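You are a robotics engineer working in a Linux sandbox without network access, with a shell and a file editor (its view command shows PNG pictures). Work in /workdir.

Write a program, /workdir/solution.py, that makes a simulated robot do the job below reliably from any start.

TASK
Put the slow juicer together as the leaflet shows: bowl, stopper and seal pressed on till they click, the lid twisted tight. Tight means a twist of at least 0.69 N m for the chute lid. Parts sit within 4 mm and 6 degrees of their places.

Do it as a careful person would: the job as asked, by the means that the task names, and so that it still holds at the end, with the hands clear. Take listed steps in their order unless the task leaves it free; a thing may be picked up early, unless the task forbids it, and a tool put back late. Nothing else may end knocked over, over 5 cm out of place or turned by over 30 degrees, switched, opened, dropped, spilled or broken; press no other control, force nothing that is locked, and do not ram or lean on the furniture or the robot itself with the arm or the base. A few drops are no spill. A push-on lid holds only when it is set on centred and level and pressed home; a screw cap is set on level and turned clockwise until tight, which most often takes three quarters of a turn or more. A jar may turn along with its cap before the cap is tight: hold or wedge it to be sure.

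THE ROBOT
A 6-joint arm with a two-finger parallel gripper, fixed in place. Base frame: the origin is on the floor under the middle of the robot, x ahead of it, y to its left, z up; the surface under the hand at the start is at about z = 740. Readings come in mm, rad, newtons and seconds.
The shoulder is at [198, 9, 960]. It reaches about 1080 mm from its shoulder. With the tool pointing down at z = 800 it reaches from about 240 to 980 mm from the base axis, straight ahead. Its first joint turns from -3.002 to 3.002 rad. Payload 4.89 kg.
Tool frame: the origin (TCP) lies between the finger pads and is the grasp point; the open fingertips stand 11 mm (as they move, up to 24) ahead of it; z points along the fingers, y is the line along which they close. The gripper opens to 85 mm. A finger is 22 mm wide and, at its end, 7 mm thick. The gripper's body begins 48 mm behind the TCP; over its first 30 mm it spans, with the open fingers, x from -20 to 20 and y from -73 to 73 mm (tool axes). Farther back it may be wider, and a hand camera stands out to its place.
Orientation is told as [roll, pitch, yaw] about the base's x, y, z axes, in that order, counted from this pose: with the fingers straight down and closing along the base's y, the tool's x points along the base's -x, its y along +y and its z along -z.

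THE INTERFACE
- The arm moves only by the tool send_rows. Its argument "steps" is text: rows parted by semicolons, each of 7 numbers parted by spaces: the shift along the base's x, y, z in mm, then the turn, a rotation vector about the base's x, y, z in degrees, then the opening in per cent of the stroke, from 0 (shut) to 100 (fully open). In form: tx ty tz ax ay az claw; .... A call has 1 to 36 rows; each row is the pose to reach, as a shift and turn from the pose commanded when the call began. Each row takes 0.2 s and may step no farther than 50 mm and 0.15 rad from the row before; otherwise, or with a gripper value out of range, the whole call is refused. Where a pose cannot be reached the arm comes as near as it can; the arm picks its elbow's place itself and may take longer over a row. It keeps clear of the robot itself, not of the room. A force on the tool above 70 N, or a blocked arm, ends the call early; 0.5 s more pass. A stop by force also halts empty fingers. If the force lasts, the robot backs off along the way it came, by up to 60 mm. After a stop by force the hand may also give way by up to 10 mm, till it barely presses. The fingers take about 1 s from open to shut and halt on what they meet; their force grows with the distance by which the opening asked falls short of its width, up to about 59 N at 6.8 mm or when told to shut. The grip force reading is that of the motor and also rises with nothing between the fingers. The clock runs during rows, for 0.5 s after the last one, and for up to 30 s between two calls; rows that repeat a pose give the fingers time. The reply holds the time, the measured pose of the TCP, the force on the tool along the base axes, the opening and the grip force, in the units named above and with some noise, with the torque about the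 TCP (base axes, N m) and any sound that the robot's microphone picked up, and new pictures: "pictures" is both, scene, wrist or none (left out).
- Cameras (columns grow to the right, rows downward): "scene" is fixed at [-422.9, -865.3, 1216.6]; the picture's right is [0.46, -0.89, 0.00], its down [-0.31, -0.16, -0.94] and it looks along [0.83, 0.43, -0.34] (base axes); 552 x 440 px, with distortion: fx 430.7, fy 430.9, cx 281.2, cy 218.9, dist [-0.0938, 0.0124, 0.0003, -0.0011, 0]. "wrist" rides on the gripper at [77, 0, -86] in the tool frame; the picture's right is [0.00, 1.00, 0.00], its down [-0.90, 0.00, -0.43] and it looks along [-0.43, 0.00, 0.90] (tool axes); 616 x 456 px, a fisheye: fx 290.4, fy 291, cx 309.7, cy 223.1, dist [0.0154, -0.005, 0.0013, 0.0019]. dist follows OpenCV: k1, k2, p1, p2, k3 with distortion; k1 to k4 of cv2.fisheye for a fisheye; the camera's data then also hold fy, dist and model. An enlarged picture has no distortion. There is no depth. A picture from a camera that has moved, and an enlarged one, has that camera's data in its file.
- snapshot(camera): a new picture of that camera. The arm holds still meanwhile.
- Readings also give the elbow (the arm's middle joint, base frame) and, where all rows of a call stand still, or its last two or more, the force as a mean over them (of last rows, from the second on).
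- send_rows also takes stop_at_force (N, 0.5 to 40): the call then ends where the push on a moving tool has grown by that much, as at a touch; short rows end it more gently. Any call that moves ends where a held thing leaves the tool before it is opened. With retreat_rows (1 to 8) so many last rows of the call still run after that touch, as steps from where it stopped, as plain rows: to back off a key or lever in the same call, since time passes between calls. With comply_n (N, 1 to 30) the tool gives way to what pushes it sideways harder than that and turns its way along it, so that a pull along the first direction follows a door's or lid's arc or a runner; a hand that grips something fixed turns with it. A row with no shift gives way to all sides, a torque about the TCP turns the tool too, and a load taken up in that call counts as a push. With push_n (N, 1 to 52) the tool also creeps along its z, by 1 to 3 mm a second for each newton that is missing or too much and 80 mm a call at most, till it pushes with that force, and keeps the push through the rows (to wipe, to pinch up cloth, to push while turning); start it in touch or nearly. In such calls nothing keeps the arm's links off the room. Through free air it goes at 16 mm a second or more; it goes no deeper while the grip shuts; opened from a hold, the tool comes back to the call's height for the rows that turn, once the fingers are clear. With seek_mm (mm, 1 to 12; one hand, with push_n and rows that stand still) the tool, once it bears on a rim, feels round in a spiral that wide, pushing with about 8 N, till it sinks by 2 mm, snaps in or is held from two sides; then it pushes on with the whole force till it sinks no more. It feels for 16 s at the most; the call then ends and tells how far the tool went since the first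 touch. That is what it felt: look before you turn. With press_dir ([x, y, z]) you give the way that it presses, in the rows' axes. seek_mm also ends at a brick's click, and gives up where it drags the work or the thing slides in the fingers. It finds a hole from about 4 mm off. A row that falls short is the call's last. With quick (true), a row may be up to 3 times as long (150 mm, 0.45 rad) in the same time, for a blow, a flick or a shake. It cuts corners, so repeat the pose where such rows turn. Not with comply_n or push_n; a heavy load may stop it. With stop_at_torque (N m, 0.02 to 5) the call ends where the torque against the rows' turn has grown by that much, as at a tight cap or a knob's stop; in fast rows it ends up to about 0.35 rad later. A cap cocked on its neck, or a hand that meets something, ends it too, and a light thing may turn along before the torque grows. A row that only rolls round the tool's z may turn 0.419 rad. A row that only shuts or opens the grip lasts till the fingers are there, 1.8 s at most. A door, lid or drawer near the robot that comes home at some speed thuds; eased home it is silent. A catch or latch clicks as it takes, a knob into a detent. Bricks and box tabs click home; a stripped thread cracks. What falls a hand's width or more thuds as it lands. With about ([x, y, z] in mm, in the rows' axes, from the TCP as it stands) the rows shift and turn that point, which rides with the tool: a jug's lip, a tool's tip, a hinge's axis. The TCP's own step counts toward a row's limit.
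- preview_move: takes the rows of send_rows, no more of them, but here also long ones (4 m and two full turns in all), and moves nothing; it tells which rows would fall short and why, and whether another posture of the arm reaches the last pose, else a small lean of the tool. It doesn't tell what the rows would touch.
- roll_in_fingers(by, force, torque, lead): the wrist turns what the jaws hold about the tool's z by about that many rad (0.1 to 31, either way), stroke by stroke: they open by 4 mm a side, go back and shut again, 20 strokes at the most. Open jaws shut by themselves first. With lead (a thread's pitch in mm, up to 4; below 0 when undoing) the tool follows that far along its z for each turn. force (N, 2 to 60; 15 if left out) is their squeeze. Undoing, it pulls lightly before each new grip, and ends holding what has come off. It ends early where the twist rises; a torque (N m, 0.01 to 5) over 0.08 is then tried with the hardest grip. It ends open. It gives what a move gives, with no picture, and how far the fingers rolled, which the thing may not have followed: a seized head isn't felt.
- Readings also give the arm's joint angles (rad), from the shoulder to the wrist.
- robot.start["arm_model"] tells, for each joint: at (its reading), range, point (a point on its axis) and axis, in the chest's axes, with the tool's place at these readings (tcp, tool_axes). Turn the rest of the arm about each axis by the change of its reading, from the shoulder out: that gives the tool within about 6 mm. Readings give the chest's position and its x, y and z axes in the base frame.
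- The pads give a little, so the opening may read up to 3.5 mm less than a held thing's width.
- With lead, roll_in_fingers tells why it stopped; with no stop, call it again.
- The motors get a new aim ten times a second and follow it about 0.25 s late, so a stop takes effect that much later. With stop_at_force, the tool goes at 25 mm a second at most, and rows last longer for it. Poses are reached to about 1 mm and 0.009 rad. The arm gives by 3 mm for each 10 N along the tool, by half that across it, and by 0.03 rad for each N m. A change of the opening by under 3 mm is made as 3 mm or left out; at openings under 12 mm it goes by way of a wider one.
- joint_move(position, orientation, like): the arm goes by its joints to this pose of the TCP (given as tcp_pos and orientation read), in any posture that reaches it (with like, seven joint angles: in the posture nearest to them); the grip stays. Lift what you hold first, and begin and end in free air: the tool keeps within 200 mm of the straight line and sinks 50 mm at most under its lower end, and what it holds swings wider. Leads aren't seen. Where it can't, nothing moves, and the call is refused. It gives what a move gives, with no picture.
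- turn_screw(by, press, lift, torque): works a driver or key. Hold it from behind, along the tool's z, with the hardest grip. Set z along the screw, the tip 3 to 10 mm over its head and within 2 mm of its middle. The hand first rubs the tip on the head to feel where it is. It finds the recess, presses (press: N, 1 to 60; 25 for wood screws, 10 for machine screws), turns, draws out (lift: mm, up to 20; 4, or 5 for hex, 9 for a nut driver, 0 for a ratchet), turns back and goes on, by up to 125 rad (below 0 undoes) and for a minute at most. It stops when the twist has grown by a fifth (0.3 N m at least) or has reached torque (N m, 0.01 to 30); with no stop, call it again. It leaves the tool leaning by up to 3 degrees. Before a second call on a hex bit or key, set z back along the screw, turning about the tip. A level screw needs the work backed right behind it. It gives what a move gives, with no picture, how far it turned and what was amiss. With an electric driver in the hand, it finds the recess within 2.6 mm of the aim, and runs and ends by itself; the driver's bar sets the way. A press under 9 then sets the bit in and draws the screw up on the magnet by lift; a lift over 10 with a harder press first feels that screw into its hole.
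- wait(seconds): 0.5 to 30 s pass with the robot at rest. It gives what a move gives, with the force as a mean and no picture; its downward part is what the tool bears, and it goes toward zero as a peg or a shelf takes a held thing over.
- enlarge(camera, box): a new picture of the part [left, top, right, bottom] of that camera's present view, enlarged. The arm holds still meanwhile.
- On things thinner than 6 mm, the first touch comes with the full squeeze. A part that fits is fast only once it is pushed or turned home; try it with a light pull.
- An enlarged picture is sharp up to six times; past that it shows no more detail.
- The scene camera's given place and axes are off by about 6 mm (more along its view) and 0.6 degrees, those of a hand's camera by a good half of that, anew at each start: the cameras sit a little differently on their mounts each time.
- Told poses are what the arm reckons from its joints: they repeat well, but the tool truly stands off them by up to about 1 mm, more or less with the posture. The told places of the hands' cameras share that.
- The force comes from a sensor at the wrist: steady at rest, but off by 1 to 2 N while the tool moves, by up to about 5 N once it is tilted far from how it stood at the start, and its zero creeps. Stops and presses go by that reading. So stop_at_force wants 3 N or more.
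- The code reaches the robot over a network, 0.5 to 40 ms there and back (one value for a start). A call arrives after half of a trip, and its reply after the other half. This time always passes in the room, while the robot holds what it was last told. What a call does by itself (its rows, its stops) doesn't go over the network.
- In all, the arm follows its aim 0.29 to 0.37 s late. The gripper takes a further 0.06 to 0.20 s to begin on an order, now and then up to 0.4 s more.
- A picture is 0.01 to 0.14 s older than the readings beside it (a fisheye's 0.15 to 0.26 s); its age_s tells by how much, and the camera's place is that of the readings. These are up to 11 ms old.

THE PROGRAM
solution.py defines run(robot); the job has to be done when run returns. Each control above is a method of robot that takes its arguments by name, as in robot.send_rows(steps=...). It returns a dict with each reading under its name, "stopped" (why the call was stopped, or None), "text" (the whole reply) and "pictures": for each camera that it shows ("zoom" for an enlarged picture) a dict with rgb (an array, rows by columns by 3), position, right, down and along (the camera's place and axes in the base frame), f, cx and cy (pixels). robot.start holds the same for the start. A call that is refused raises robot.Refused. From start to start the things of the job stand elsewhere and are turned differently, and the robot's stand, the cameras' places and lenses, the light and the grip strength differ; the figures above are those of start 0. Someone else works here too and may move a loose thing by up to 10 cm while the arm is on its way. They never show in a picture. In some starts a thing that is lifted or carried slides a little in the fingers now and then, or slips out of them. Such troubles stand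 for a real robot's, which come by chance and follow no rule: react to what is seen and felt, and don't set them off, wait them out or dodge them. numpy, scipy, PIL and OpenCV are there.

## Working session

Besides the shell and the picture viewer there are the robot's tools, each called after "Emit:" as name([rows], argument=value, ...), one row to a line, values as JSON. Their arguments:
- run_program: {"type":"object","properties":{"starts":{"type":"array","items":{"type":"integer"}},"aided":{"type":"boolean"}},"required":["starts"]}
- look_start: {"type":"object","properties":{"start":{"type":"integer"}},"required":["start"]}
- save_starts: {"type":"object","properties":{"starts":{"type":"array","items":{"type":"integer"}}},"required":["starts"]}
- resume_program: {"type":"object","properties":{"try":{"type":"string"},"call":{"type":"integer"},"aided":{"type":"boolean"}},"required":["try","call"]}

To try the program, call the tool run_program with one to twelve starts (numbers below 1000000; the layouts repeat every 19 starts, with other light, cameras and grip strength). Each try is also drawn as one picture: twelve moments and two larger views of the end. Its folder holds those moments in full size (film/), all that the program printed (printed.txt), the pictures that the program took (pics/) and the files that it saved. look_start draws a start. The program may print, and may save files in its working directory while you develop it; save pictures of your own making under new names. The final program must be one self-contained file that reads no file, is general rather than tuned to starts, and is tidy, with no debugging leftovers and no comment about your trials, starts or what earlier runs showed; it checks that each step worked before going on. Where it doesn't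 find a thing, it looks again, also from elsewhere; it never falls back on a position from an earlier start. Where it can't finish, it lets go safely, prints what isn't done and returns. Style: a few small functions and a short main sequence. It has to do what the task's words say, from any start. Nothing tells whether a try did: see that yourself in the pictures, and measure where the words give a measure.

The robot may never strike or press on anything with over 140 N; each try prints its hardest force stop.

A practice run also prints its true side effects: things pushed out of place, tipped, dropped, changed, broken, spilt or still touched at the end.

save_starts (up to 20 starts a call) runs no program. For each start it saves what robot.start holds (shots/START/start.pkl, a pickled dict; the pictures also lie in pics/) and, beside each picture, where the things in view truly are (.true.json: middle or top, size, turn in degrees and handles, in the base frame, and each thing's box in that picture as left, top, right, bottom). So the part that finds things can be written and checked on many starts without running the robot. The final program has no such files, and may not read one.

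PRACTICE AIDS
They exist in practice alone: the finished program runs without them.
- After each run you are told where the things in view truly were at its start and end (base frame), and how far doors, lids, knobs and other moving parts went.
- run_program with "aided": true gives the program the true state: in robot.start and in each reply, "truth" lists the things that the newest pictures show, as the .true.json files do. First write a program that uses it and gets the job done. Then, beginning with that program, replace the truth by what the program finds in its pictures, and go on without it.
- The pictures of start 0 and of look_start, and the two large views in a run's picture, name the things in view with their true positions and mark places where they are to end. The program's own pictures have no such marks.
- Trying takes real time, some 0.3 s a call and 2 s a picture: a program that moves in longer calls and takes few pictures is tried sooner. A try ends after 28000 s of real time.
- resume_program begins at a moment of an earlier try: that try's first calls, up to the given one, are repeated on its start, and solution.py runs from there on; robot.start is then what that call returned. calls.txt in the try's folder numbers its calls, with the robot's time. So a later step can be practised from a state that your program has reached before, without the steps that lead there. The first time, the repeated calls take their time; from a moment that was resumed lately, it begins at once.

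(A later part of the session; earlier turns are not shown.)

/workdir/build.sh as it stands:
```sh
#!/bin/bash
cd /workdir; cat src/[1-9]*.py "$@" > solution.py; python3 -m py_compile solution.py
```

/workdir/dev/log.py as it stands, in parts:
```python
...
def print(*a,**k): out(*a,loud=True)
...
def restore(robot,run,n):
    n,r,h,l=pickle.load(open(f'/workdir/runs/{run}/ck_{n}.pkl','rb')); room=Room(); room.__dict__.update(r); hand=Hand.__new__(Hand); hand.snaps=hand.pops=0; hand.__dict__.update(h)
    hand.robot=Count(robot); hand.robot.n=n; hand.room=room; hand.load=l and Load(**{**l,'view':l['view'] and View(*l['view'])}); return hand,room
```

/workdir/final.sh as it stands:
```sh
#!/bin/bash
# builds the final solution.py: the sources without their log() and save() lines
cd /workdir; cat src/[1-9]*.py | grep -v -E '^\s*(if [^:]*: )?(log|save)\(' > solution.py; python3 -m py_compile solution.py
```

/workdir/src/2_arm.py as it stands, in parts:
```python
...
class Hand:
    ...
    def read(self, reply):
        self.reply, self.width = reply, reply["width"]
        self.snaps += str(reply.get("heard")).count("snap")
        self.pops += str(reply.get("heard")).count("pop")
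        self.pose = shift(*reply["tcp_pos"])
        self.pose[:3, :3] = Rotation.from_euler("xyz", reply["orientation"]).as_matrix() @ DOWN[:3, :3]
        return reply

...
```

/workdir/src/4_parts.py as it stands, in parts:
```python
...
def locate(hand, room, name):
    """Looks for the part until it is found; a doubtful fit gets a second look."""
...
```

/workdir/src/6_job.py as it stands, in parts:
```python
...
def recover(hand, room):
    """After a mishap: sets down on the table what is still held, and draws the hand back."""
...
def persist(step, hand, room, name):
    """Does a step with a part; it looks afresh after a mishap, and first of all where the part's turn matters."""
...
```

Emit:
run_program(starts=[316,317,318,319,320,321,322,323,324,325,326,327])

```text
start 316: the program ran to its end; ended at 1011 s after 479 calls; force stops 0; side effects: none; picture: runs/081_start316/film.png
truly, at the start (base frame, mm): juice beaker middle [190.0, -552.0, 775.0], turned -118.0 degrees; pulp cup middle [593.0, -123.0, 775.0], turned -32.0 degrees; froth sieve middle [250.0, -475.0, 754.0], turned 142.0 degrees; wiper frame middle [289.0, -667.0, 770.0], turned -45.0 degrees; strainer basket middle [426.0, -736.0, 776.0], turned 124.0 degrees; auger middle [454.0, -336.0, 770.0], turned 166.0 degrees; hopper middle [698.0, -501.0, 762.0], turned -134.0 degrees; pusher middle [529.0, -618.0, 785.0], turned 162.0 degrees; juicer bowl middle [697.0, -286.0, 766.0], turned -64.0 degrees; spout stopper middle [320.0, -372.0, 754.0], turned 51.0 degrees; shaft seal middle [374.0, -291.0, 747.0], turned -180.0 degrees; chute lid middle [864.0, -434.0, 789.0], turned -95.0 degrees; juicer motor middle [502.0, -474.0, 821.0], turned -135.0 degrees
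truly, at the end (base frame, mm): juice beaker middle [432.0, -545.0, 784.0], turned 0.0 degrees; pulp cup middle [573.0, -403.0, 784.0], turned -141.0 degrees; froth sieve middle [431.0, -546.0, 819.0], turned 124.0 degrees; wiper frame middle [503.0, -475.0, 892.0], turned -13.0 degrees; strainer basket middle [503.0, -475.0, 899.0], turned 140.0 degrees; auger middle [502.0, -474.0, 906.0], turned -136.0 degrees; hopper middle [502.0, -475.0, 1005.0], turned -74.0 degrees; pusher middle [502.0, -475.0, 994.0], turned 26.0 degrees; juicer bowl middle [501.0, -475.0, 881.0], turned -135.0 degrees; spout stopper middle [442.0, -534.0, 881.0], turned -155.0 degrees; chute lid middle [502.0, -474.0, 946.0], turned 159.0 degrees; juicer motor middle [502.0, -474.0, 821.0], turned -135.0 degrees
The juicer is put together.

start 317: the program ran to its end; ended at 1156 s after 535 calls; force stops 0; side effects: none; picture: runs/081_start317/film.png
truly, at the start (base frame, mm): 
truly, at the end (base frame, mm): juice beaker middle [537.0, -581.0, 784.0], turned -107.0 degrees; pulp cup middle [679.0, -439.0, 784.0], turned 121.0 degrees; froth sieve middle [537.0, -582.0, 819.0], turned 130.0 degrees; wiper frame middle [609.0, -510.0, 892.0], turned -39.0 degrees; strainer basket middle [609.0, -510.0, 899.0], turned -28.0 degrees; auger middle [608.0, -509.0, 906.0], turned -135.0 degrees; hopper middle [609.0, -509.0, 1005.0], turned -136.0 degrees; pusher middle [609.0, -510.0, 994.0], turned -44.0 degrees; juicer bowl middle [607.0, -510.0, 881.0], turned -135.0 degrees; spout stopper middle [548.0, -569.0, 881.0], turned -128.0 degrees; chute lid middle [608.0, -509.0, 946.0], turned -101.0 degrees; juicer motor middle [608.0, -509.0, 821.0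], turned -135.0 degrees
auger: the auger is not between the fingers
The juicer is put together.

start 318: the program ran to its end; ended at 969 s after 472 calls; force stops 0; side effects: none; picture: runs/081_start318/film.png
truly, at the start (base frame, mm): 
truly, at the end (base frame, mm): juice beaker middle [396.0, -581.0, 784.0], turned -26.0 degrees; pulp cup middle [537.0, -437.0, 784.0], turned 106.0 degrees; froth sieve middle [395.0, -582.0, 819.0], turned 126.0 degrees; wiper frame middle [466.0, -509.0, 892.0], turned -35.0 degrees; strainer basket middle [466.0, -510.0, 899.0], turned 41.0 degrees; auger middle [467.0, -509.0, 906.0], turned -136.0 degrees; hopper middle [466.0, -510.0, 1005.0], turned -54.0 degrees; pusher middle [467.0, -510.0, 994.0], turned -106.0 degrees; juicer bowl middle [466.0, -510.0, 881.0], turned -135.0 degrees; spout stopper middle [407.0, -569.0, 881.0], turned 157.0 degrees; chute lid middle [467.0, -509.0, 946.0], turned 19.0 degrees; juicer motor middle [467.0, -509.0, 821.0], turned -135.0 degrees
The juicer is put together.

start 319: the program ran to its end; ended at 1056 s after 496 calls; force stops 0; side effects: none; picture: runs/081_start319/film.png
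truly, at the start (base frame, mm): juice beaker middle [274.0, -497.0, 775.0], turned -61.0 degrees; pulp cup middle [565.0, -202.0, 775.0], turned -137.0 degrees; froth sieve middle [289.0, -357.0, 754.0], turned 132.0 degrees; wiper frame middle [356.0, -604.0, 770.0], turned -133.0 degrees; strainer basket middle [406.0, -732.0, 776.0], turned -153.0 degrees; auger middle [525.0, -280.0, 770.0], turned -138.0 degrees; hopper middle [754.0, -520.0, 762.0], turned -33.0 degrees; pusher middle [575.0, -603.0, 785.0], turned -85.0 degrees; juicer bowl middle [762.0, -261.0, 766.0], turned 60.0 degrees; spout stopper middle [435.0, -382.0, 754.0], turned 51.0 degrees; shaft seal middle [481.0, -339.0, 747.0], turned 51.0 degrees; chute lid middle [893.0, -423.0, 789.0], turned -92.0 degrees; juicer motor middle [537.0, -439.0, 821.0], turned -135.0 degrees
truly, at the end (base frame, mm): juice beaker middle [466.0, -510.0, 784.0], turned 45.0 degrees; pulp cup middle [608.0, -369.0, 784.0], turned 116.0 degrees; froth sieve middle [465.0, -511.0, 819.0], turned 103.0 degrees; wiper frame middle [538.0, -440.0, 892.0], turned -117.0 degrees; strainer basket middle [538.0, -439.0, 899.0], turned -124.0 degrees; auger middle [537.0, -439.0, 906.0], turned -135.0 degrees; hopper middle [538.0, -439.0, 1005.0], turned -47.0 degrees; pusher middle [537.0, -438.0, 994.0], turned 169.0 degrees; juicer bowl middle [537.0, -439.0, 881.0], turned -135.0 degrees; spout stopper middle [477.0, -499.0, 881.0], turned 124.0 degrees; chute lid middle [537.0, -439.0, 946.0], turned 149.0 degrees; juicer motor middle [537.0, -439.0, 821.0], turned -135.0 degrees
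cup: the cup is not where it was
The juicer is put together.

start 320: the program ran to its end; ended at 1077 s after 529 calls; force stops 0; side effects: none; picture: runs/081_start320/film.png
truly, at the start (base frame, mm): 
truly, at the end (base frame, mm): juice beaker middle [501.0, -616.0, 784.0], turned 144.0 degrees; pulp cup middle [643.0, -475.0, 784.0], turned 124.0 degrees; froth sieve middle [501.0, -617.0, 819.0], turned -162.0 degrees; wiper frame middle [574.0, -545.0, 892.0], turned -60.0 degrees; strainer basket middle [573.0, -546.0, 899.0], turned 34.0 degrees; auger middle [573.0, -545.0, 906.0], turned -135.0 degrees; hopper middle [572.0, -545.0, 1005.0], turned 118.0 degrees; pusher middle [573.0, -546.0, 994.0], turned -112.0 degrees; juicer bowl middle [572.0, -545.0, 881.0], turned -135.0 degrees; spout stopper middle [512.0, -605.0, 881.0], turned -128.0 degrees; chute lid middle [573.0, -545.0, 946.0], turned -47.0 degrees; juicer motor middle [573.0, -545.0, 821.0], turned -135.0 degrees
The juicer is put together.

start 321: the program ran to its end; ended at 989 s after 476 calls; force stops 0; side effects: none; picture: runs/081_start321/film.png
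truly, at the start (base frame, mm): juice beaker middle [113.0, -499.0, 775.0], turned 69.0 degrees; pulp cup middle [476.0, -154.0, 775.0], turned 159.0 degrees; froth sieve middle [251.0, -483.0, 754.0], turned -133.0 degrees; wiper frame middle [221.0, -659.0, 770.0], turned -1.0 degrees; strainer basket middle [320.0, -782.0, 776.0], turned -71.0 degrees; auger middle [379.0, -323.0, 770.0], turned -164.0 degrees; hopper middle [581.0, -550.0, 762.0], turned -151.0 degrees; pusher middle [481.0, -611.0, 785.0], turned -1.0 degrees; juicer bowl middle [620.0, -270.0, 766.0], turned 126.0 degrees; spout stopper middle [339.0, -425.0, 754.0], turned 63.0 degrees; shaft seal middle [416.0, -692.0, 747.0], turned -69.0 degrees; chute lid middle [757.0, -446.0, 789.0], turned 95.0 degrees; juicer motor middle [431.0, -474.0, 821.0], turned -135.0 degrees
truly, at the end (base frame, mm): juice beaker middle [360.0, -545.0, 784.0], turned -153.0 degrees; pulp cup middle [502.0, -404.0, 784.0], turned 66.0 degrees; froth sieve middle [360.0, -546.0, 819.0], turned -147.0 degrees; wiper frame middle [432.0, -474.0, 892.0], turned 15.0 degrees; strainer basket middle [432.0, -475.0, 899.0], turned -58.0 degrees; auger middle [432.0, -474.0, 906.0], turned -135.0 degrees; hopper middle [432.0, -475.0, 1005.0], turned 106.0 degrees; pusher middle [432.0, -475.0, 994.0], turned -119.0 degrees; juicer bowl middle [431.0, -474.0, 881.0], turned -135.0 degrees; spout stopper middle [371.0, -534.0, 881.0], turned 150.0 degrees; chute lid middle [431.0, -474.0, 946.0], turned -10.0 degrees; juicer motor middle [431.0, -474.0, 821.0], turned -135.0 degrees
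seal: the seal is not between the fingers
The juicer is put together.

start 322: the program ran to its end; ended at 978 s after 482 calls; force stops 0; side effects: none; picture: runs/081_start322/film.png
truly, at the start (base frame, mm): juice beaker middle [297.0, -403.0, 775.0], turned 15.0 degrees; pulp cup middle [538.0, -115.0, 775.0], turned -54.0 degrees; froth sieve middle [112.0, -529.0, 754.0], turned -31.0 degrees; wiper frame middle [260.0, -579.0, 770.0], turned -18.0 degrees; strainer basket middle [407.0, -690.0, 776.0], turned -34.0 degrees; auger middle [492.0, -220.0, 770.0], turned -70.0 degrees; hopper middle [674.0, -429.0, 762.0], turned -119.0 degrees; pusher middle [520.0, -587.0, 785.0], turned -136.0 degrees; juicer bowl middle [693.0, -211.0, 766.0], turned -49.0 degrees; spout stopper middle [356.0, -277.0, 754.0], turned 18.0 degrees; shaft seal middle [447.0, -155.0, 747.0], turned 144.0 degrees; chute lid middle [855.0, -375.0, 789.0], turned 157.0 degrees; juicer motor middle [502.0, -403.0, 821.0], turned -135.0 degrees
truly, at the end (base frame, mm): juice beaker middle [431.0, -474.0, 784.0], turned 119.0 degrees; pulp cup middle [572.0, -332.0, 784.0], turned -175.0 degrees; froth sieve middle [431.0, -475.0, 819.0], turned -33.0 degrees; wiper frame middle [502.0, -403.0, 892.0], turned 10.0 degrees; strainer basket middle [503.0, -404.0, 899.0], turned -5.0 degrees; auger middle [502.0, -403.0, 906.0], turned -134.0 degrees; hopper middle [502.0, -403.0, 1005.0], turned 120.0 degrees; pusher middle [502.0, -404.0, 994.0], turned -136.0 degrees; juicer bowl middle [501.0, -404.0, 881.0], turned -135.0 degrees; spout stopper middle [442.0, -463.0, 881.0], turned -130.0 degrees; chute lid middle [502.0, -403.0, 946.0],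 turned 41.0 degrees; juicer motor middle [502.0, -403.0, 821.0], turned -135.0 degrees
cup: the fingers met something at the cup
The juicer is put together.

start 323: the program ran to its end; ended at 972 s after 468 calls; force stops 0; side effects: none; picture: runs/081_start323/film.png
truly, at the start (base frame, mm): 
truly, at the end (base frame, mm): juice beaker middle [325.0, -580.0, 784.0], turned -4.0 degrees; pulp cup middle [467.0, -438.0, 784.0], turned -164.0 degrees; froth sieve middle [324.0, -581.0, 819.0], turned -153.0 degrees; wiper frame middle [396.0, -509.0, 892.0], turned -124.0 degrees; strainer basket middle [397.0, -510.0, 899.0], turned -130.0 degrees; auger middle [396.0, -510.0, 906.0], turned 45.0 degrees; hopper middle [397.0, -510.0, 1005.0], turned 142.0 degrees; pusher middle [396.0, -510.0, 994.0], turned 26.0 degrees; juicer bowl middle [395.0, -510.0, 881.0], turned -135.0 degrees; spout stopper middle [336.0, -570.0, 881.0], turned -136.0 degrees; chute lid middle [396.0, -509.0, 946.0], turned -11.0 degrees; juicer motor middle [396.0, -509.0, 821.0], turned -135.0 degrees
The juicer is put together.

start 324: the program ran to its end; ended at 1041 s after 530 calls; force stops 0; side effects: none; picture: runs/081_start324/film.png
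truly, at the start (base frame, mm): 
truly, at the end (base frame, mm): juice beaker middle [466.0, -510.0, 784.0], turned 142.0 degrees; pulp cup middle [608.0, -367.0, 784.0], turned -155.0 degrees; froth sieve middle [466.0, -510.0, 819.0], turned 127.0 degrees; wiper frame middle [538.0, -439.0, 892.0], turned -117.0 degrees; strainer basket middle [538.0, -439.0, 899.0], turned -160.0 degrees; auger middle [538.0, -438.0, 906.0], turned 45.0 degrees; hopper middle [538.0, -439.0, 1005.0], turned 165.0 degrees; pusher middle [539.0, -439.0, 994.0], turned 60.0 degrees; juicer bowl middle [537.0, -439.0, 881.0], turned -134.0 degrees; spout stopper middle [478.0, -499.0, 881.0], turned -164.0 degrees; chute lid middle [537.0, -438.0, 946.0], turned -65.0 degrees; juicer motor middle [537.0, -438.0, 821.0], turned -135.0 degrees
basket: the basket has left the fingers
The juicer is put together.

start 325: the program ran to its end; ended at 1152 s after 557 calls; force stops 0; side effects: none; picture: runs/081_start325/film.png
truly, at the start (base frame, mm): juice beaker middle [171.0, -641.0, 775.0], turned 93.0 degrees; pulp cup middle [539.0, -252.0, 775.0], turned -158.0 degrees; froth sieve middle [265.0, -562.0, 754.0], turned -54.0 degrees; wiper frame middle [267.0, -738.0, 770.0], turned -13.0 degrees; strainer basket middle [437.0, -795.0, 776.0], turned -38.0 degrees; auger middle [476.0, -358.0, 770.0], turned -97.0 degrees; hopper middle [659.0, -614.0, 762.0], turned 95.0 degrees; pusher middle [580.0, -710.0, 785.0], turned 63.0 degrees; juicer bowl middle [703.0, -339.0, 766.0], turned -59.0 degrees; spout stopper middle [317.0, -442.0, 754.0], turned 47.0 degrees; shaft seal middle [393.0, -411.0, 747.0], turned -3.0 degrees; chute lid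 middle [891.0, -522.0, 789.0], turned -10.0 degrees; juicer motor middle [502.0, -545.0, 821.0], turned -135.0 degrees
truly, at the end (base frame, mm): juice beaker middle [431.0, -615.0, 784.0], turned -146.0 degrees; pulp cup middle [573.0, -474.0, 784.0], turned 115.0 degrees; froth sieve middle [432.0, -616.0, 819.0], turned 154.0 degrees; wiper frame middle [502.0, -545.0, 892.0], turned 2.0 degrees; strainer basket middle [503.0, -545.0, 899.0], turned -24.0 degrees; auger middle [502.0, -545.0, 906.0], turned -135.0 degrees; hopper middle [503.0, -545.0, 1005.0], turned 19.0 degrees; pusher middle [502.0, -546.0, 994.0], turned -34.0 degrees; juicer bowl middle [501.0, -545.0, 881.0], turned -135.0 degrees; spout stopper middle [442.0, -604.0, 881.0], turned -110.0 degrees; chute lid middle [502.0, -545.0, 946.0], turned -116.0 degrees; juicer motor middle [502.0, -545.0, 821.0], turned -135.0 degrees
sieve: the sieve does not sit in its place
auger: the auger has left the fingers
lid: the lid has left the fingers
hopper: the hopper has left the fingers
The juicer is put together.

start 326: the program ran to its end; ended at 994 s after 472 calls; force stops 0; side effects: none; picture: runs/081_start326/film.png
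truly, at the start (base frame, mm): juice beaker middle [604.0, -381.0, 775.0], turned -5.0 degrees; pulp cup middle [652.0, 267.0, 775.0], turned 43.0 degrees; froth sieve middle [619.0, -221.0, 754.0], turned -64.0 degrees; wiper frame middle [727.0, -362.0, 770.0], turned -70.0 degrees; strainer basket middle [897.0, -277.0, 776.0], turned 11.0 degrees; auger middle [664.0, 54.0, 770.0], turned 154.0 degrees; hopper middle [947.0, -27.0, 762.0], turned 163.0 degrees; pusher middle [942.0, -172.0, 785.0], turned 78.0 degrees; juicer bowl middle [832.0, 220.0, 766.0], turned 16.0 degrees; spout stopper middle [691.0, -128.0, 754.0], turned 97.0 degrees; shaft seal middle [576.0, 83.0, 747.0], turned -102.0 degrees; chute lid middle [1038.0, 241.0, 789.0], turned 171.0 degrees; juicer motor middle [790.0, -30.0, 821.0], turned -90.0 degrees
truly, at the end (base frame, mm): juice beaker middle [791.0, -130.0, 784.0], turned 114.0 degrees; pulp cup middle [789.0, 71.0, 784.0], turned -62.0 degrees; froth sieve middle [790.0, -130.0, 819.0], turned -90.0 degrees; wiper frame middle [791.0, -30.0, 892.0], turned -40.0 degrees; strainer basket middle [790.0, -30.0, 899.0], turned 27.0 degrees; auger middle [790.0, -29.0, 906.0], turned 90.0 degrees; hopper middle [790.0, -30.0, 1005.0], turned 12.0 degrees; pusher middle [790.0, -30.0, 994.0], turned 34.0 degrees; juicer bowl middle [790.0, -31.0, 881.0], turned -90.0 degrees; spout stopper middle [790.0, -115.0, 881.0], turned -141.0 degrees; chute lid middle [790.0, -30.0, 946.0], turned 52.0 degrees; juicer motor middle [790.0, -30.0, 821.0], turned -90.0 degrees
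The juicer is put together.

start 327: the program ran to its end; ended at 1028 s after 494 calls; force stops 0; side effects: none; picture: runs/081_start327/film.png
truly, at the start (base frame, mm): juice beaker middle [271.0, -563.0, 775.0], turned -120.0 degrees; pulp cup middle [646.0, -120.0, 775.0], turned -19.0 degrees; froth sieve middle [384.0, -466.0, 754.0], turned -138.0 degrees; wiper frame middle [409.0, -635.0, 770.0], turned -130.0 degrees; strainer basket middle [481.0, -760.0, 776.0], turned -11.0 degrees; auger middle [536.0, -295.0, 770.0], turned -58.0 degrees; hopper middle [704.0, -566.0, 762.0], turned 77.0 degrees; pusher middle [595.0, -656.0, 785.0], turned -159.0 degrees; juicer bowl middle [726.0, -289.0, 766.0], turned 141.0 degrees; spout stopper middle [420.0, -386.0, 754.0], turned 17.0 degrees; shaft seal middle [332.0, -394.0, 747.0], turned -153.0 degrees; chute lid middle [935.0, -543.0, 789.0], turned 78.0 degrees
truly, at the end (base frame, mm): juice beaker middle [502.0, -544.0, 784.0], turned 4.0 degrees; pulp cup middle [644.0, -402.0, 784.0], turned -125.0 degrees; froth sieve middle [502.0, -545.0, 819.0], turned -168.0 degrees; wiper frame middle [574.0, -474.0, 892.0], turned -111.0 degrees; strainer basket middle [573.0, -475.0, 899.0], turned 6.0 degrees; auger middle [573.0, -474.0, 906.0], turned -134.0 degrees; hopper middle [573.0, -474.0, 1005.0], turned 4.0 degrees; pusher middle [572.0, -474.0, 994.0], turned -159.0 degrees; juicer bowl middle [572.0, -474.0, 881.0], turned -134.0 degrees; spout stopper middle [513.0, -534.0, 881.0], turned -96.0 degrees; chute lid middle [573.0, -474.0, 946.0], turned -42.0 degrees; juicer motor middle [573.0, -474.0, 821.0], turned -135.0 degrees
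beaker: the beaker is not where it was
The juicer is put together.
```

```bash
cd /workdir; ls runs/081_start325; head -c 600 runs/081_start325/calls.txt; echo; for s in $(seq 316 327); do echo -n "$s snap $(grep -c snap runs/081_start$s/calls.txt) pop $(grep -c -w pop runs/081_start$s/calls.txt) thud $(grep -c thud runs/081_start$s/calls.txt); "; done; grep push_n runs/081_start325/calls.txt | tail -2 | cut -c1-500
```

```text
calls.txt
film
film.png
pics
printed.txt
solution.py
1 3.2 s send_rows
2 3.3 s enlarge
3 8.6 s send_rows
4 8.7 s enlarge
5 10.8 s send_rows
6 10.8 s enlarge
7 13.6 s send_rows
8 13.6 s enlarge
9 18.0 s send_rows
10 18.0 s enlarge
11 21.2 s send_rows
12 21.2 s enlarge
13 29.2 s send_rows
14 34.7 s send_rows
15 34.7 s enlarge
16 41.7 s send_rows
17 41.8 s enlarge
18 43.9 s send_rows
19 43.9 s enlarge
20 46.5 s send_rows
21 46.5 s enlarge
22 49.0 s send_rows
23 49.0 s enlarge
24 51.4 s send_rows
25 51.4 s enlarge
26 54.3 s send_rows
27 54.3 s enlarge
28 87.8 s send_rows
29 87.8 s enlarge
30 89.0 s send_rows
31 93.3 s send_rows
32 93.3 s enlarge
33 
316 snap 0 pop 0 thud 0; 317 snap 0 pop 0 thud 0; 318 snap 0 pop 0 thud 0; 319 snap 0 pop 0 thud 0; 320 snap 0 pop 0 thud 0; 321 snap 0 pop 0 thud 0; 322 snap 0 pop 0 thud 0; 323 snap 0 pop 0 thud 0; 324 snap 0 pop 0 thud 0; 325 snap 0 pop 0 thud 0; 326 snap 0 pop 0 thud 0; 327 snap 0 pop 0 thud 0; 
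```

View /workdir/runs/081_start325/film.png

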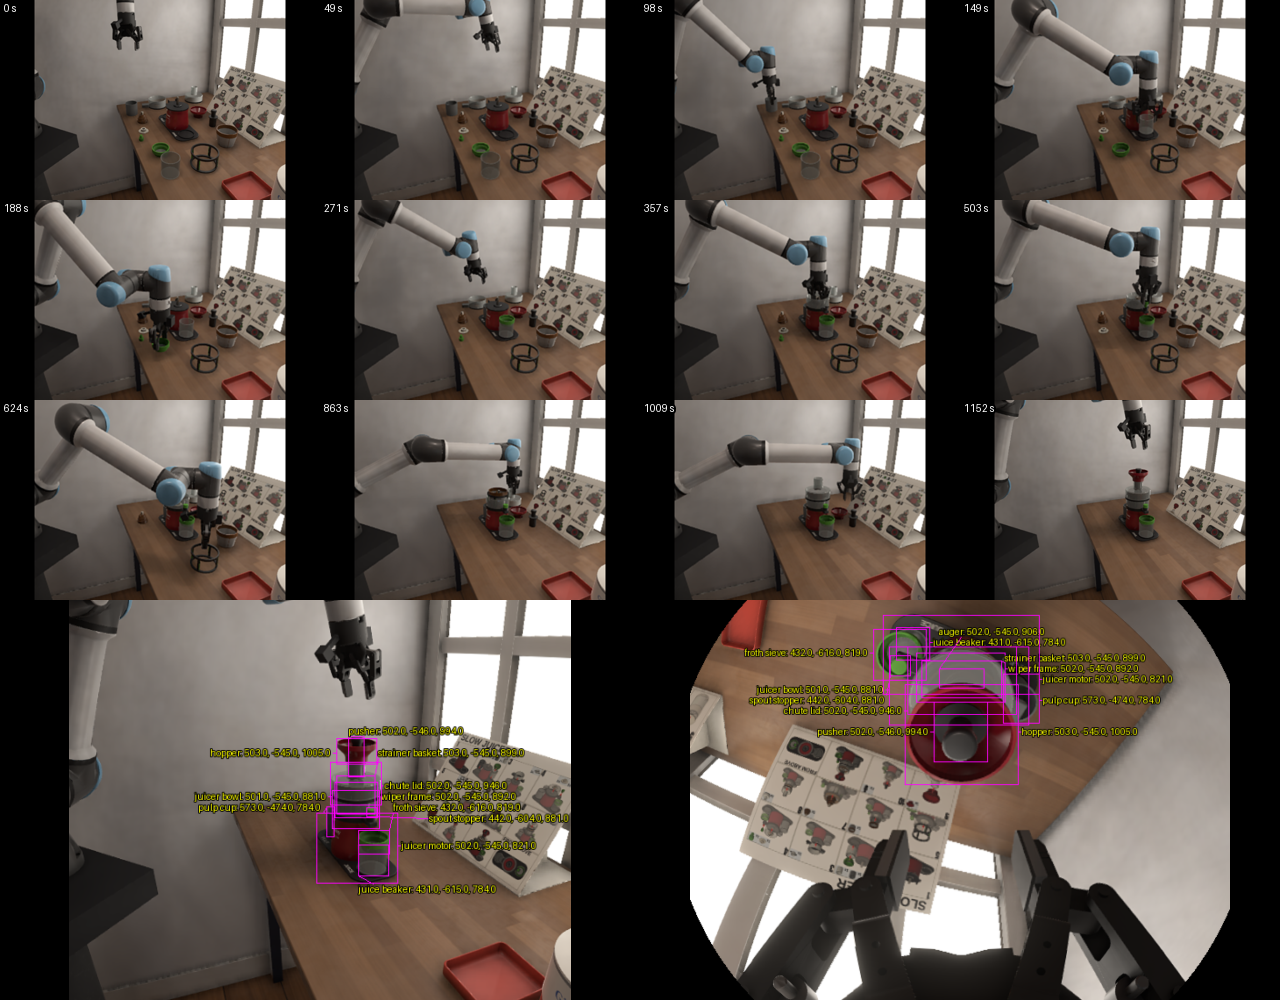

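```bash
cd /workdir; ls runs/079_start306/ck_*; cat > dev/e6.py <<'E'
def run(robot):
    global LOUD
    hand,room=restore(robot,'079_start306',459); hand.read(robot.start); LOUD=True; QUIET.update(['held','look#','gauge','see','==','   !'])
    try:
        recover(hand,room); locate(hand,room,'pusher'); persist(install,hand,room,'pusher')
    except Exception as e: print(repr(e))
E
./build.sh dev/log.py dev/e6.py
```

```text
runs/079_start306/ck_116.pkl
runs/079_start306/ck_158.pkl
runs/079_start306/ck_248.pkl
runs/079_start306/ck_27.pkl
runs/079_start306/ck_284.pkl
runs/079_start306/ck_312.pkl
runs/079_start306/ck_337.pkl
runs/079_start306/ck_36.pkl
runs/079_start306/ck_361.pkl
runs/079_start306/ck_416.pkl
runs/079_start306/ck_439.pkl
runs/079_start306/ck_459.pkl
runs/079_start306/ck_483.pkl
runs/079_start306/ck_530.pkl
runs/079_start306/ck_553.pkl
runs/079_start306/ck_586.pkl
runs/079_start306/ck_63.pkl
runs/079_start306/ck_649.pkl
runs/079_start306/ck_87.pkl
```

Emit:
resume_program(try="079_start306", call=459)

```text
start 306: the program ran to its end; ended at 1152 s after 79 calls; force stops 0; side effects: none; picture: runs/082_start306/film.png
truly, at the start (base frame, mm): juice beaker middle [171.0, -641.0, 775.0], turned 93.0 degrees; pulp cup middle [539.0, -252.0, 775.0], turned -158.0 degrees; froth sieve middle [265.0, -562.0, 754.0], turned -54.0 degrees; wiper frame middle [267.0, -738.0, 770.0], turned -13.0 degrees; strainer basket middle [437.0, -795.0, 776.0], turned -38.0 degrees; auger middle [476.0, -358.0, 770.0], turned -97.0 degrees; hopper middle [659.0, -614.0, 762.0], turned 95.0 degrees; pusher middle [580.0, -710.0, 785.0], turned 63.0 degrees; juicer bowl middle [703.0, -339.0, 766.0], turned -59.0 degrees; spout stopper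 middle [317.0, -442.0, 754.0], turned 47.0 degrees; shaft seal middle [393.0, -411.0, 747.0], turned -3.0 degrees; chute lid middle [891.0, -522.0, 789.0], turned -10.0 degrees
truly, at the end (base frame, mm): juice beaker middle [431.0, -615.0, 784.0], turned -148.0 degrees; pulp cup middle [573.0, -474.0, 784.0], turned 141.0 degrees; froth sieve middle [431.0, -615.0, 819.0], turned -73.0 degrees; wiper frame middle [503.0, -545.0, 892.0], turned 20.0 degrees; strainer basket middle [502.0, -545.0, 899.0], turned -25.0 degrees; auger middle [502.0, -545.0, 906.0], turned -135.0 degrees; hopper middle [503.0, -544.0, 1005.0], turned 41.0 degrees; pusher middle [502.0, -545.0, 994.0], turned -38.0 degrees; juicer bowl middle [501.0, -545.0, 881.0], turned -135.0 degrees; spout stopper middle [442.0, -605.0, 881.0], turned -112.0 degrees; chute lid middle [502.0, -545.0, 946.0], turned -111.0 degrees; juicer motor middle [502.0, -545.0, 821.0], turned -135.0 degrees; leaflet middle [671.0, -855.0, 873.0], turned -135.0 degrees
tight 13.15 561 [515.8, -676.0, 887.5] [615.76, -582.1, 1023.34]
look pusher tumbled_fits [0.46, 0.46, 0.43] [-3.33, 146.39, 22.5] 83.55 #0
look hopper seat_fits [0.88, 0.88, 0.88] [-0.76, 0.08, 264.57] 0.2 #2
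turning pusher 25.53 [18, 35.4, 0, 8] [18.41, -32.39, -166.95] [-12.31, -33.83, -200.0] 83.55 83.55 [-296.99, -46.08, 0.0]
gripped pusher 0.52 [0.05, -0.72, 0.0] [-0.0, 0.0, -0.0] 35.9 40.9 #6
lowered [0.03, -0.49, 0.35] [0.0, 0.0, 1.8] True
look pusher tumbled_fits [0.5, 0.49, 0.48] [237.01, -32.04, 22.5] 83.55 #9
turning pusher 4.62 [18, 35.4, 0, 8] [13.95, 39.38, -19.5] [-36.18, -20.89, -60.0] 83.55 0.0 [-0.69, -3.56, 21.25]
gripped pusher 0.25 [0.57, 0.21, 0.0] [0.43, -0.23, -1.12] 35.5 40.6 #13
lowered [-0.05, -0.18, -0.52] [-0.7, -0.7, 2.0] True
look pusher table_fits [0.7, 0.69, 0.67] [239.56, -31.19, 43.75] 0.0 #16
plan pusher 0.22 [-0.0, -0.0, -73.64] [-0.0, -0.0, -60.24]
gripped pusher 0.66 [0.15, -0.16, 0.0] [-0.62, -0.65, 0.35] 27.7 41.0 #20
lowered [-0.39, -0.01, 0.5] [0.6, 0.7, 1.1] True
look pusher seat_fits [0.65, 0.64, 0.64] [0.06, 0.55, 252.86] 0.34 #23
```

```bash
cd /workdir; ./final.sh; cmp solution.py final_081.py && echo same
```

```text
same
```

Emit:
run_program(starts=[328,329,330,331,332,333,334,336,337,339,342,343])

```text
start 328: the program ran to its end; ended at 1182 s after 519 calls; force stops 0; side effects: none; picture: runs/083_start328/film.png
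truly, at the start (base frame, mm): juice beaker middle [276.0, -543.0, 775.0], turned 11.0 degrees; pulp cup middle [630.0, -194.0, 775.0], turned 101.0 degrees; froth sieve middle [322.0, -407.0, 754.0], turned 113.0 degrees; wiper frame middle [346.0, -696.0, 770.0], turned -63.0 degrees; strainer basket middle [503.0, -737.0, 776.0], turned 161.0 degrees; auger middle [553.0, -267.0, 770.0], turned -20.0 degrees; hopper middle [728.0, -509.0, 762.0], turned -111.0 degrees; pusher middle [656.0, -606.0, 785.0], turned -39.0 degrees; juicer bowl middle [775.0, -291.0, 766.0], turned -57.0 degrees; spout stopper middle [415.0, -575.0, 754.0], turned 15.0 degrees; shaft seal middle [480.0, -423.0, 747.0], turned 146.0 degrees; chute lid middle [940.0, -544.0, 789.0], turned 156.0 degrees
truly, at the end (base frame, mm): juice beaker middle [502.0, -546.0, 784.0], turned 115.0 degrees; pulp cup middle [643.0, -403.0, 784.0], turned -5.0 degrees; froth sieve middle [501.0, -546.0, 819.0], turned 84.0 degrees; wiper frame middle [573.0, -474.0, 892.0], turned -49.0 degrees; strainer basket middle [573.0, -475.0, 899.0], turned 176.0 degrees; auger middle [572.0, -474.0, 906.0], turned 45.0 degrees; hopper middle [573.0, -474.0, 1005.0], turned 134.0 degrees; pusher middle [572.0, -474.0, 994.0], turned -159.0 degrees; juicer bowl middle [572.0, -474.0, 881.0], turned -135.0 degrees; spout stopper middle [512.0, -534.0, 881.0], turned 169.0 degrees; chute lid middle [573.0, -474.0, 946.0], turned 12.0 degrees; juicer motor middle [573.0, -474.0, 821.0], turned -135.0 degrees
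pusher: the pusher is not where it was
The juicer is put together.

start 329: the program ran to its end; ended at 961 s after 487 calls; force stops 0; side effects: none; picture: runs/083_start329/film.png
truly, at the start (base frame, mm): juice beaker middle [226.0, -620.0, 775.0], turned -37.0 degrees; pulp cup middle [637.0, -394.0, 775.0], turned -120.0 degrees; froth sieve middle [300.0, -552.0, 754.0], turned 106.0 degrees; wiper frame middle [267.0, -762.0, 770.0], turned -55.0 degrees; strainer basket middle [354.0, -879.0, 776.0], turned 94.0 degrees; auger middle [440.0, -447.0, 770.0], turned -142.0 degrees; hopper middle [611.0, -659.0, 762.0], turned 56.0 degrees; pusher middle [421.0, -759.0, 785.0], turned -58.0 degrees; juicer bowl middle [716.0, -310.0, 766.0], turned -44.0 degrees; spout stopper middle [359.0, -478.0, 754.0], turned 33.0 degrees; shaft seal middle [517.0, -361.0, 747.0], turned -151.0 degrees; chute lid middle [800.0, -524.0, 789.0], turned 92.0 degrees; juicer motor middle [502.0, -545.0, 821.0], turned -135.0 degrees
truly, at the end (base frame, mm): juice beaker middle [429.0, -616.0, 784.0], turned 49.0 degrees; pulp cup middle [572.0, -474.0, 784.0], turned 147.0 degrees; froth sieve middle [429.0, -617.0, 819.0], turned 98.0 degrees; wiper frame middle [502.0, -545.0, 892.0], turned -25.0 degrees; strainer basket middle [502.0, -545.0, 899.0], turned 155.0 degrees; auger middle [502.0, -544.0, 906.0], turned -133.0 degrees; hopper middle [502.0, -545.0, 1005.0], turned 102.0 degrees; pusher middle [502.0, -546.0, 994.0], turned -43.0 degrees; juicer bowl middle [501.0, -545.0, 881.0], turned -135.0 degrees; spout stopper middle [442.0, -605.0, 881.0], turned -111.0 degrees; chute lid middle [502.0, -545.0, 946.0], turned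 -13.0 degrees; juicer motor middle [502.0, -545.0, 821.0], turned -135.0 degrees
beaker: the beaker has left the fingers
The juicer is put together.

start 330: the program ran to its end; ended at 1024 s after 486 calls; force stops 0; side effects: none; picture: runs/083_start330/film.png
truly, at the start (base frame, mm): juice beaker middle [189.0, -607.0, 775.0], turned -160.0 degrees; pulp cup middle [591.0, -215.0, 775.0], turned 65.0 degrees; froth sieve middle [314.0, -518.0, 754.0], turned -129.0 degrees; wiper frame middle [282.0, -732.0, 770.0], turned 3.0 degrees; strainer basket middle [479.0, -782.0, 776.0], turned 154.0 degrees; auger middle [519.0, -357.0, 770.0], turned 3.0 degrees; hopper middle [656.0, -597.0, 762.0], turned -147.0 degrees; pusher middle [561.0, -658.0, 785.0], turned 16.0 degrees; juicer bowl middle [724.0, -367.0, 766.0], turned 127.0 degrees; spout stopper middle [386.0, -450.0, 754.0], turned 37.0 degrees; shaft seal middle [444.0, -401.0, 747.0], turned 145.0 degrees; chute lid middle [861.0, -541.0, 789.0], turned -41.0 degrees; juicer motor middle [502.0, -544.0, 821.0], turned -135.0 degrees
truly, at the end (base frame, mm): juice beaker middle [431.0, -616.0, 784.0], turned -40.0 degrees; pulp cup middle [572.0, -473.0, 784.0], turned -44.0 degrees; froth sieve middle [430.0, -616.0, 819.0], turned -157.0 degrees; wiper frame middle [502.0, -545.0, 892.0], turned 18.0 degrees; strainer basket middle [503.0, -545.0, 899.0], turned 157.0 degrees; auger middle [502.0, -544.0, 906.0], turned 45.0 degrees; hopper middle [502.0, -544.0, 1005.0], turned 110.0 degrees; pusher middle [502.0, -545.0, 994.0], turned -92.0 degrees; juicer bowl middle [501.0, -545.0, 881.0], turned -135.0 degrees; spout stopper middle [442.0, -605.0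, 881.0], turned -111.0 degrees; chute lid middle [502.0, -544.0, 946.0], turned -145.0 degrees; juicer motor middle [502.0, -544.0, 821.0], turned -135.0 degrees
stopper: the stopper has left the fingers
The juicer is put together.

start 331: the program ran to its end; ended at 1063 s after 503 calls; force stops 0; side effects: none; picture: runs/083_start331/film.png
truly, at the start (base frame, mm): juice beaker middle [194.0, -462.0, 775.0], turned 141.0 degrees; pulp cup middle [649.0, -87.0, 775.0], turned -97.0 degrees; froth sieve middle [339.0, -324.0, 754.0], turned 127.0 degrees; wiper frame middle [357.0, -515.0, 770.0], turned -176.0 degrees; strainer basket middle [470.0, -621.0, 776.0], turned 172.0 degrees; auger middle [434.0, -224.0, 770.0], turned -138.0 degrees; hopper middle [697.0, -437.0, 762.0], turned -32.0 degrees; pusher middle [544.0, -523.0, 785.0], turned -35.0 degrees; juicer bowl middle [757.0, -231.0, 766.0], turned -64.0 degrees; spout stopper middle [381.0, -262.0, 754.0], turned 68.0 degrees; shaft seal middle [523.0, -175.0, 747.0], turned 141.0 degrees; chute lid middle [938.0, -398.0, 789.0], turned -120.0 degrees; filter lid middle [103.0, -838.0, 929.0], turned -135.0 degrees; grit sieve middle [103.0, -838.0, 906.0], turned -135.0 degrees; scrap tray middle [219.0, -721.0, 752.0], turned -135.0 degrees
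truly, at the end (base frame, mm): juice beaker middle [466.0, -439.0, 784.0], turned -100.0 degrees; pulp cup middle [608.0, -297.0, 784.0], turned 141.0 degrees; froth sieve middle [466.0, -439.0, 819.0], turned 99.0 degrees; wiper frame middle [538.0, -369.0, 892.0], turned -146.0 degrees; strainer basket middle [538.0, -368.0, 899.0], turned -175.0 degrees; auger middle [538.0, -368.0, 906.0], turned -135.0 degrees; hopper middle [538.0, -369.0, 1005.0], turned 12.0 degrees; pusher middle [538.0, -368.0, 994.0], turned -110.0 degrees; juicer bowl middle [537.0, -368.0, 881.0], turned -135.0 degrees; spout stopper middle [477.0, -428.0, 881.0], turned -152.0 degrees; chute lid middle [537.0, -368.0, 946.0], turned 136.0 degrees; juicer motor middle [537.0, -368.0, 821.0], turned -135.0 degrees
frame: the frame does not go in
The juicer is put together.

start 332: the program ran to its end; ended at 1117 s after 515 calls; force stops 0; side effects: none; picture: runs/083_start332/film.png
truly, at the start (base frame, mm): juice beaker middle [19.0, -614.0, 775.0], turned 82.0 degrees; pulp cup middle [419.0, -179.0, 775.0], turned 123.0 degrees; froth sieve middle [93.0, -512.0, 754.0], turned -150.0 degrees; wiper frame middle [192.0, -651.0, 770.0], turned -60.0 degrees; strainer basket middle [268.0, -786.0, 776.0], turned -142.0 degrees; auger middle [311.0, -368.0, 770.0], turned 75.0 degrees; hopper middle [451.0, -580.0, 762.0], turned -94.0 degrees; pusher middle [316.0, -689.0, 785.0], turned 28.0 degrees; juicer bowl middle [573.0, -295.0, 766.0], turned -37.0 degrees; spout stopper middle [172.0, -487.0, 754.0], turned 40.0 degrees; shaft seal middle [324.0, -262.0, 747.0], turned 24.0 degrees; chute lid middle [732.0, -565.0, 789.0], turned 40.0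 degrees
truly, at the end (base frame, mm): juice beaker middle [290.0, -545.0, 784.0], turned -98.0 degrees; pulp cup middle [431.0, -403.0, 784.0], turned 37.0 degrees; froth sieve middle [291.0, -545.0, 819.0], turned -145.0 degrees; wiper frame middle [361.0, -475.0, 892.0], turned -44.0 degrees; strainer basket middle [361.0, -474.0, 899.0], turned -124.0 degrees; auger middle [360.0, -474.0, 906.0], turned 44.0 degrees; hopper middle [361.0, -475.0, 1005.0], turned -25.0 degrees; pusher middle [361.0, -474.0, 994.0], turned 28.0 degrees; juicer bowl middle [360.0, -475.0, 881.0], turned -135.0 degrees; spout stopper middle [300.0, -534.0, 881.0], turned -158.0 degrees; chute lid middle [361.0, -474.0, 946.0], turned -30.0 degrees; juicer motor middle [361.0, -474.0, 821.0], turned -135.0 degrees
beaker: the fingers met something at the beaker
hopper: the hopper has left the fingers
The juicer is put together.

start 333: the program ran to its end; ended at 1266 s after 565 calls; force stops 0; side effects: none; picture: runs/083_start333/film.png
truly, at the start (base frame, mm): 
truly, at the end (base frame, mm): juice beaker middle [395.0, -511.0, 784.0], turned 131.0 degrees; pulp cup middle [537.0, -368.0, 784.0], turned -152.0 degrees; froth sieve middle [396.0, -511.0, 819.0], turned -144.0 degrees; wiper frame middle [467.0, -440.0, 892.0], turned -105.0 degrees; strainer basket middle [467.0, -439.0, 899.0], turned -31.0 degrees; auger middle [467.0, -439.0, 906.0], turned 45.0 degrees; hopper middle [467.0, -439.0, 1005.0], turned 77.0 degrees; pusher middle [467.0, -440.0, 994.0], turned 164.0 degrees; juicer bowl middle [466.0, -439.0, 881.0], turned -135.0 degrees; spout stopper middle [406.0, -498.0, 881.0], turned 64.0 degrees; chute lid middle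 [467.0, -439.0, 946.0], turned 30.0 degrees; juicer motor middle [467.0, -439.0, 821.0], turned -135.0 degrees
stopper: the stopper has left the fingers
auger: the auger has left the fingers
auger: the auger does not sit in its place
The juicer is put together.

start 334: the program ran to its end; ended at 975 s after 495 calls; force stops 0; side effects: none; picture: runs/083_start334/film.png
truly, at the start (base frame, mm): 
truly, at the end (base frame, mm): juice beaker middle [467.0, -439.0, 784.0], turned -15.0 degrees; pulp cup middle [608.0, -297.0, 784.0], turned 122.0 degrees; froth sieve middle [469.0, -439.0, 819.0], turned 139.0 degrees; wiper frame middle [537.0, -368.0, 892.0], turned -111.0 degrees; strainer basket middle [538.0, -368.0, 899.0], turned 168.0 degrees; auger middle [538.0, -368.0, 906.0], turned -135.0 degrees; hopper middle [537.0, -369.0, 1005.0], turned -57.0 degrees; pusher middle [537.0, -368.0, 994.0], turned 169.0 degrees; juicer bowl middle [537.0, -369.0, 881.0], turned -135.0 degrees; spout stopper middle [477.0, -428.0, 881.0], turned -171.0 degrees; chute lid middle [537.0, -368.0, 946.0], turned -27.0 degrees; juicer motor middle [537.0, -368.0, 821.0], turned -135.0 degrees
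The juicer is put together.

start 336: the program ran to its end; ended at 1118 s after 531 calls; force stops 0; side effects: none; picture: runs/083_start336/film.png
truly, at the start (base frame, mm): 
truly, at the end (base frame, mm): juice beaker middle [537.0, -581.0, 784.0], turned -106.0 degrees; pulp cup middle [679.0, -438.0, 784.0], turned 122.0 degrees; froth sieve middle [536.0, -582.0, 819.0], turned 134.0 degrees; wiper frame middle [609.0, -510.0, 892.0], turned -39.0 degrees; strainer basket middle [608.0, -509.0, 899.0], turned -28.0 degrees; auger middle [608.0, -510.0, 906.0], turned -134.0 degrees; hopper middle [608.0, -509.0, 1005.0], turned -164.0 degrees; pusher middle [608.0, -510.0, 994.0], turned -44.0 degrees; juicer bowl middle [607.0, -510.0, 881.0], turned -135.0 degrees; spout stopper middle [548.0, -569.0, 881.0], turned -127.0 degrees; chute lid middle [608.0, -509.0, 946.0], turned -96.0 degrees; juicer motor middle [608.0, -509.0, 821.0], turned -135.0 degrees
auger: the auger has left the fingers
The juicer is put together.

start 337: the program ran to its end; ended at 1044 s after 489 calls; force stops 0; side effects: none; picture: runs/083_start337/film.png
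truly, at the start (base frame, mm): 
truly, at the end (base frame, mm): juice beaker middle [395.0, -581.0, 784.0], turned -24.0 degrees; pulp cup middle [538.0, -440.0, 784.0], turned 103.0 degrees; froth sieve middle [395.0, -582.0, 819.0], turned 129.0 degrees; wiper frame middle [466.0, -510.0, 892.0], turned -34.0 degrees; strainer basket middle [467.0, -510.0, 899.0], turned 43.0 degrees; auger middle [467.0, -509.0, 906.0], turned -135.0 degrees; hopper middle [467.0, -509.0, 1005.0], turned -47.0 degrees; pusher middle [467.0, -510.0, 994.0], turned -105.0 degrees; juicer bowl middle [466.0, -510.0, 881.0], turned -135.0 degrees; spout stopper middle [406.0, -569.0, 881.0], turned 153.0 degrees; chute lid middle [467.0, -509.0, 946.0], turned 24.0 degrees; juicer motor middle [467.0, -509.0, 821.0], turned -135.0 degrees
bowl: the bowl has left the fingers
The juicer is put together.

start 339: the program ran to its end; ended at 1148 s after 523 calls; force stops 0; side effects: none; picture: runs/083_start339/film.png
truly, at the start (base frame, mm): 
truly, at the end (base frame, mm): juice beaker middle [502.0, -616.0, 784.0], turned 147.0 degrees; pulp cup middle [643.0, -474.0, 784.0], turned 152.0 degrees; froth sieve middle [502.0, -616.0, 819.0], turned -167.0 degrees; wiper frame middle [572.0, -545.0, 892.0], turned -60.0 degrees; strainer basket middle [572.0, -545.0, 899.0], turned 37.0 degrees; auger middle [573.0, -545.0, 906.0], turned -135.0 degrees; hopper middle [573.0, -545.0, 1005.0], turned 117.0 degrees; pusher middle [573.0, -546.0, 994.0], turned -111.0 degrees; juicer bowl middle [572.0, -545.0, 881.0], turned -135.0 degrees; spout stopper middle [513.0, -605.0, 881.0], turned -129.0 degrees; shaft seal middle [573.0, -544.0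, 869.0], turned -163.0 degrees; chute lid middle [573.0, -544.0, 946.0], turned -56.0 degrees; juicer motor middle [573.0, -544.0, 821.0], turned -135.0 degrees
seal: the seal is not where it was
The juicer is put together.

start 342: the program ran to its end; ended at 1198 s after 555 calls; force stops 0; side effects: none; picture: runs/083_start342/film.png
truly, at the start (base frame, mm): 
truly, at the end (base frame, mm): juice beaker middle [326.0, -581.0, 784.0], turned -5.0 degrees; pulp cup middle [467.0, -439.0, 784.0], turned -163.0 degrees; froth sieve middle [326.0, -582.0, 819.0], turned -154.0 degrees; wiper frame middle [397.0, -510.0, 892.0], turned -124.0 degrees; strainer basket middle [397.0, -510.0, 899.0], turned -133.0 degrees; auger middle [396.0, -509.0, 906.0], turned 44.0 degrees; hopper middle [397.0, -510.0, 1005.0], turned 143.0 degrees; pusher middle [396.0, -510.0, 994.0], turned 26.0 degrees; juicer bowl middle [395.0, -510.0, 881.0], turned -135.0 degrees; spout stopper middle [336.0, -570.0, 881.0], turned -68.0 degrees; chute lid middle [396.0, -509.0, 946.0], turned -8.0 degrees; juicer motor middle [396.0, -509.0, 821.0], turned -135.0 degrees
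stopper: the stopper has left the fingers
The juicer is put together.

start 343: the program ran to its end; ended at 1190 s after 537 calls; force stops 0; side effects: none; picture: runs/083_start343/film.png
truly, at the start (base frame, mm): 
truly, at the end (base frame, mm): juice beaker middle [468.0, -509.0, 784.0], turned 142.0 degrees; pulp cup middle [607.0, -367.0, 784.0], turned -153.0 degrees; froth sieve middle [469.0, -509.0, 819.0], turned 128.0 degrees; wiper frame middle [538.0, -438.0, 892.0], turned -138.0 degrees; strainer basket middle [538.0, -440.0, 899.0], turned -155.0 degrees; auger middle [537.0, -438.0, 906.0], turned 46.0 degrees; hopper middle [537.0, -439.0, 1005.0], turned 174.0 degrees; pusher middle [538.0, -439.0, 994.0], turned 58.0 degrees; juicer bowl middle [537.0, -439.0, 881.0], turned -135.0 degrees; spout stopper middle [477.0, -498.0, 881.0], turned 155.0 degrees; chute lid middle [537.0, -438.0, 946.0], turned -71.0 degrees; juicer motor middle [537.0, -438.0, 821.0], turned -135.0 degrees
bowl: the bowl has left the fingers
frame: the frame has left the fingers
frame: the frame is not between the fingers
The juicer is put together.
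```

```bash
cd /workdir; cmp solution.py runs/083_start343/solution.py && echo "delivered = tested"; grep -n -i -E "\blog\(|save\(|open\(|pickle|truth|debug|todo|trial" solution.py; grep -n "#" solution.py | grep -v -- "---" | cut -c1-150; cat runs/08[13]_start*/printed.txt | sed -E 's/^[a-z]+: //; s/(cup|beaker|sieve|bowl|stopper|seal|frame|basket|auger|lid|hopper|pusher)/X/' | sort | uniq -c; grep -l "left the fingers" runs/08[13]_start*/printed.txt | wc -l
```

```text
delivered = tested
388:            r, g, b = np.moveaxis(np.log((self.tone ** 2 + 2) / wood), 2, 0)
463:            trial = model(x)
464:            off = np.concatenate([((views[i].pixels(carry(trial[i], points)) - found) * weight).sum(1)
635:    pose: np.ndarray            # in the tool's frame
636:    width: float                # of the fingers when it was taken
637:    source: np.ndarray          # where it was taken from
638:    view: View = None           # of how it sits in the fingers
639:    fit: np.ndarray = None      # of its outline to that view, in the tool's frame
867:# Where the fingers take a part: the height over its foot, the width that they close on, the radius
868:# of the wall that they pinch (0 if they take it across), and how much narrower they are told to go.
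875:    seat: tuple         # x and z of its foot in the motor's frame
876:    sink: float         # how far it goes down from first entering to its seat
877:    hold: Hold          # for putting it in; the height is that of the fingertips
878:    turning: list       # holds for turning it over
879:    key: float = 0      # it fits only at multiples of this turn
880:    press: tuple = ()   # height of a face to press on, and the fingers' opening for it
881:    play: float = 0     # how much too high it may stay until it is pressed or twisted home
882:    stop: float = -6    # the height over its seat to which it is lowered, unless it touches before
903:SURE = 0.4      # the rating from which a fit counts
905:# Corners, in the motor's frame, of its mat, of the leaflet and of what lies beyond the table's edges.
1136:PAD = 4.0           # the point of the pads that bears on a part lies this far behind the fingertips
1137:APPROACH = 70       # from this far the fingers come straight at a part
1537:               "auger": ["basket", "stopper"]}      # where to press after a pop
1538:HARDEST_PUSH = 50   # N
1539:TIGHT = 0.7         # N m
1607:LOOSE = ("cup", "beaker", "sieve", "hopper", "pusher")      # looked at once more at the end
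     24 The juicer is put together.
      1 the X does not go in
      2 the X does not sit in its place
     14 the X has left the fingers
      3 the X is not between the fingers
      4 the X is not where it was
      2 the fingers met something at the X
10
```

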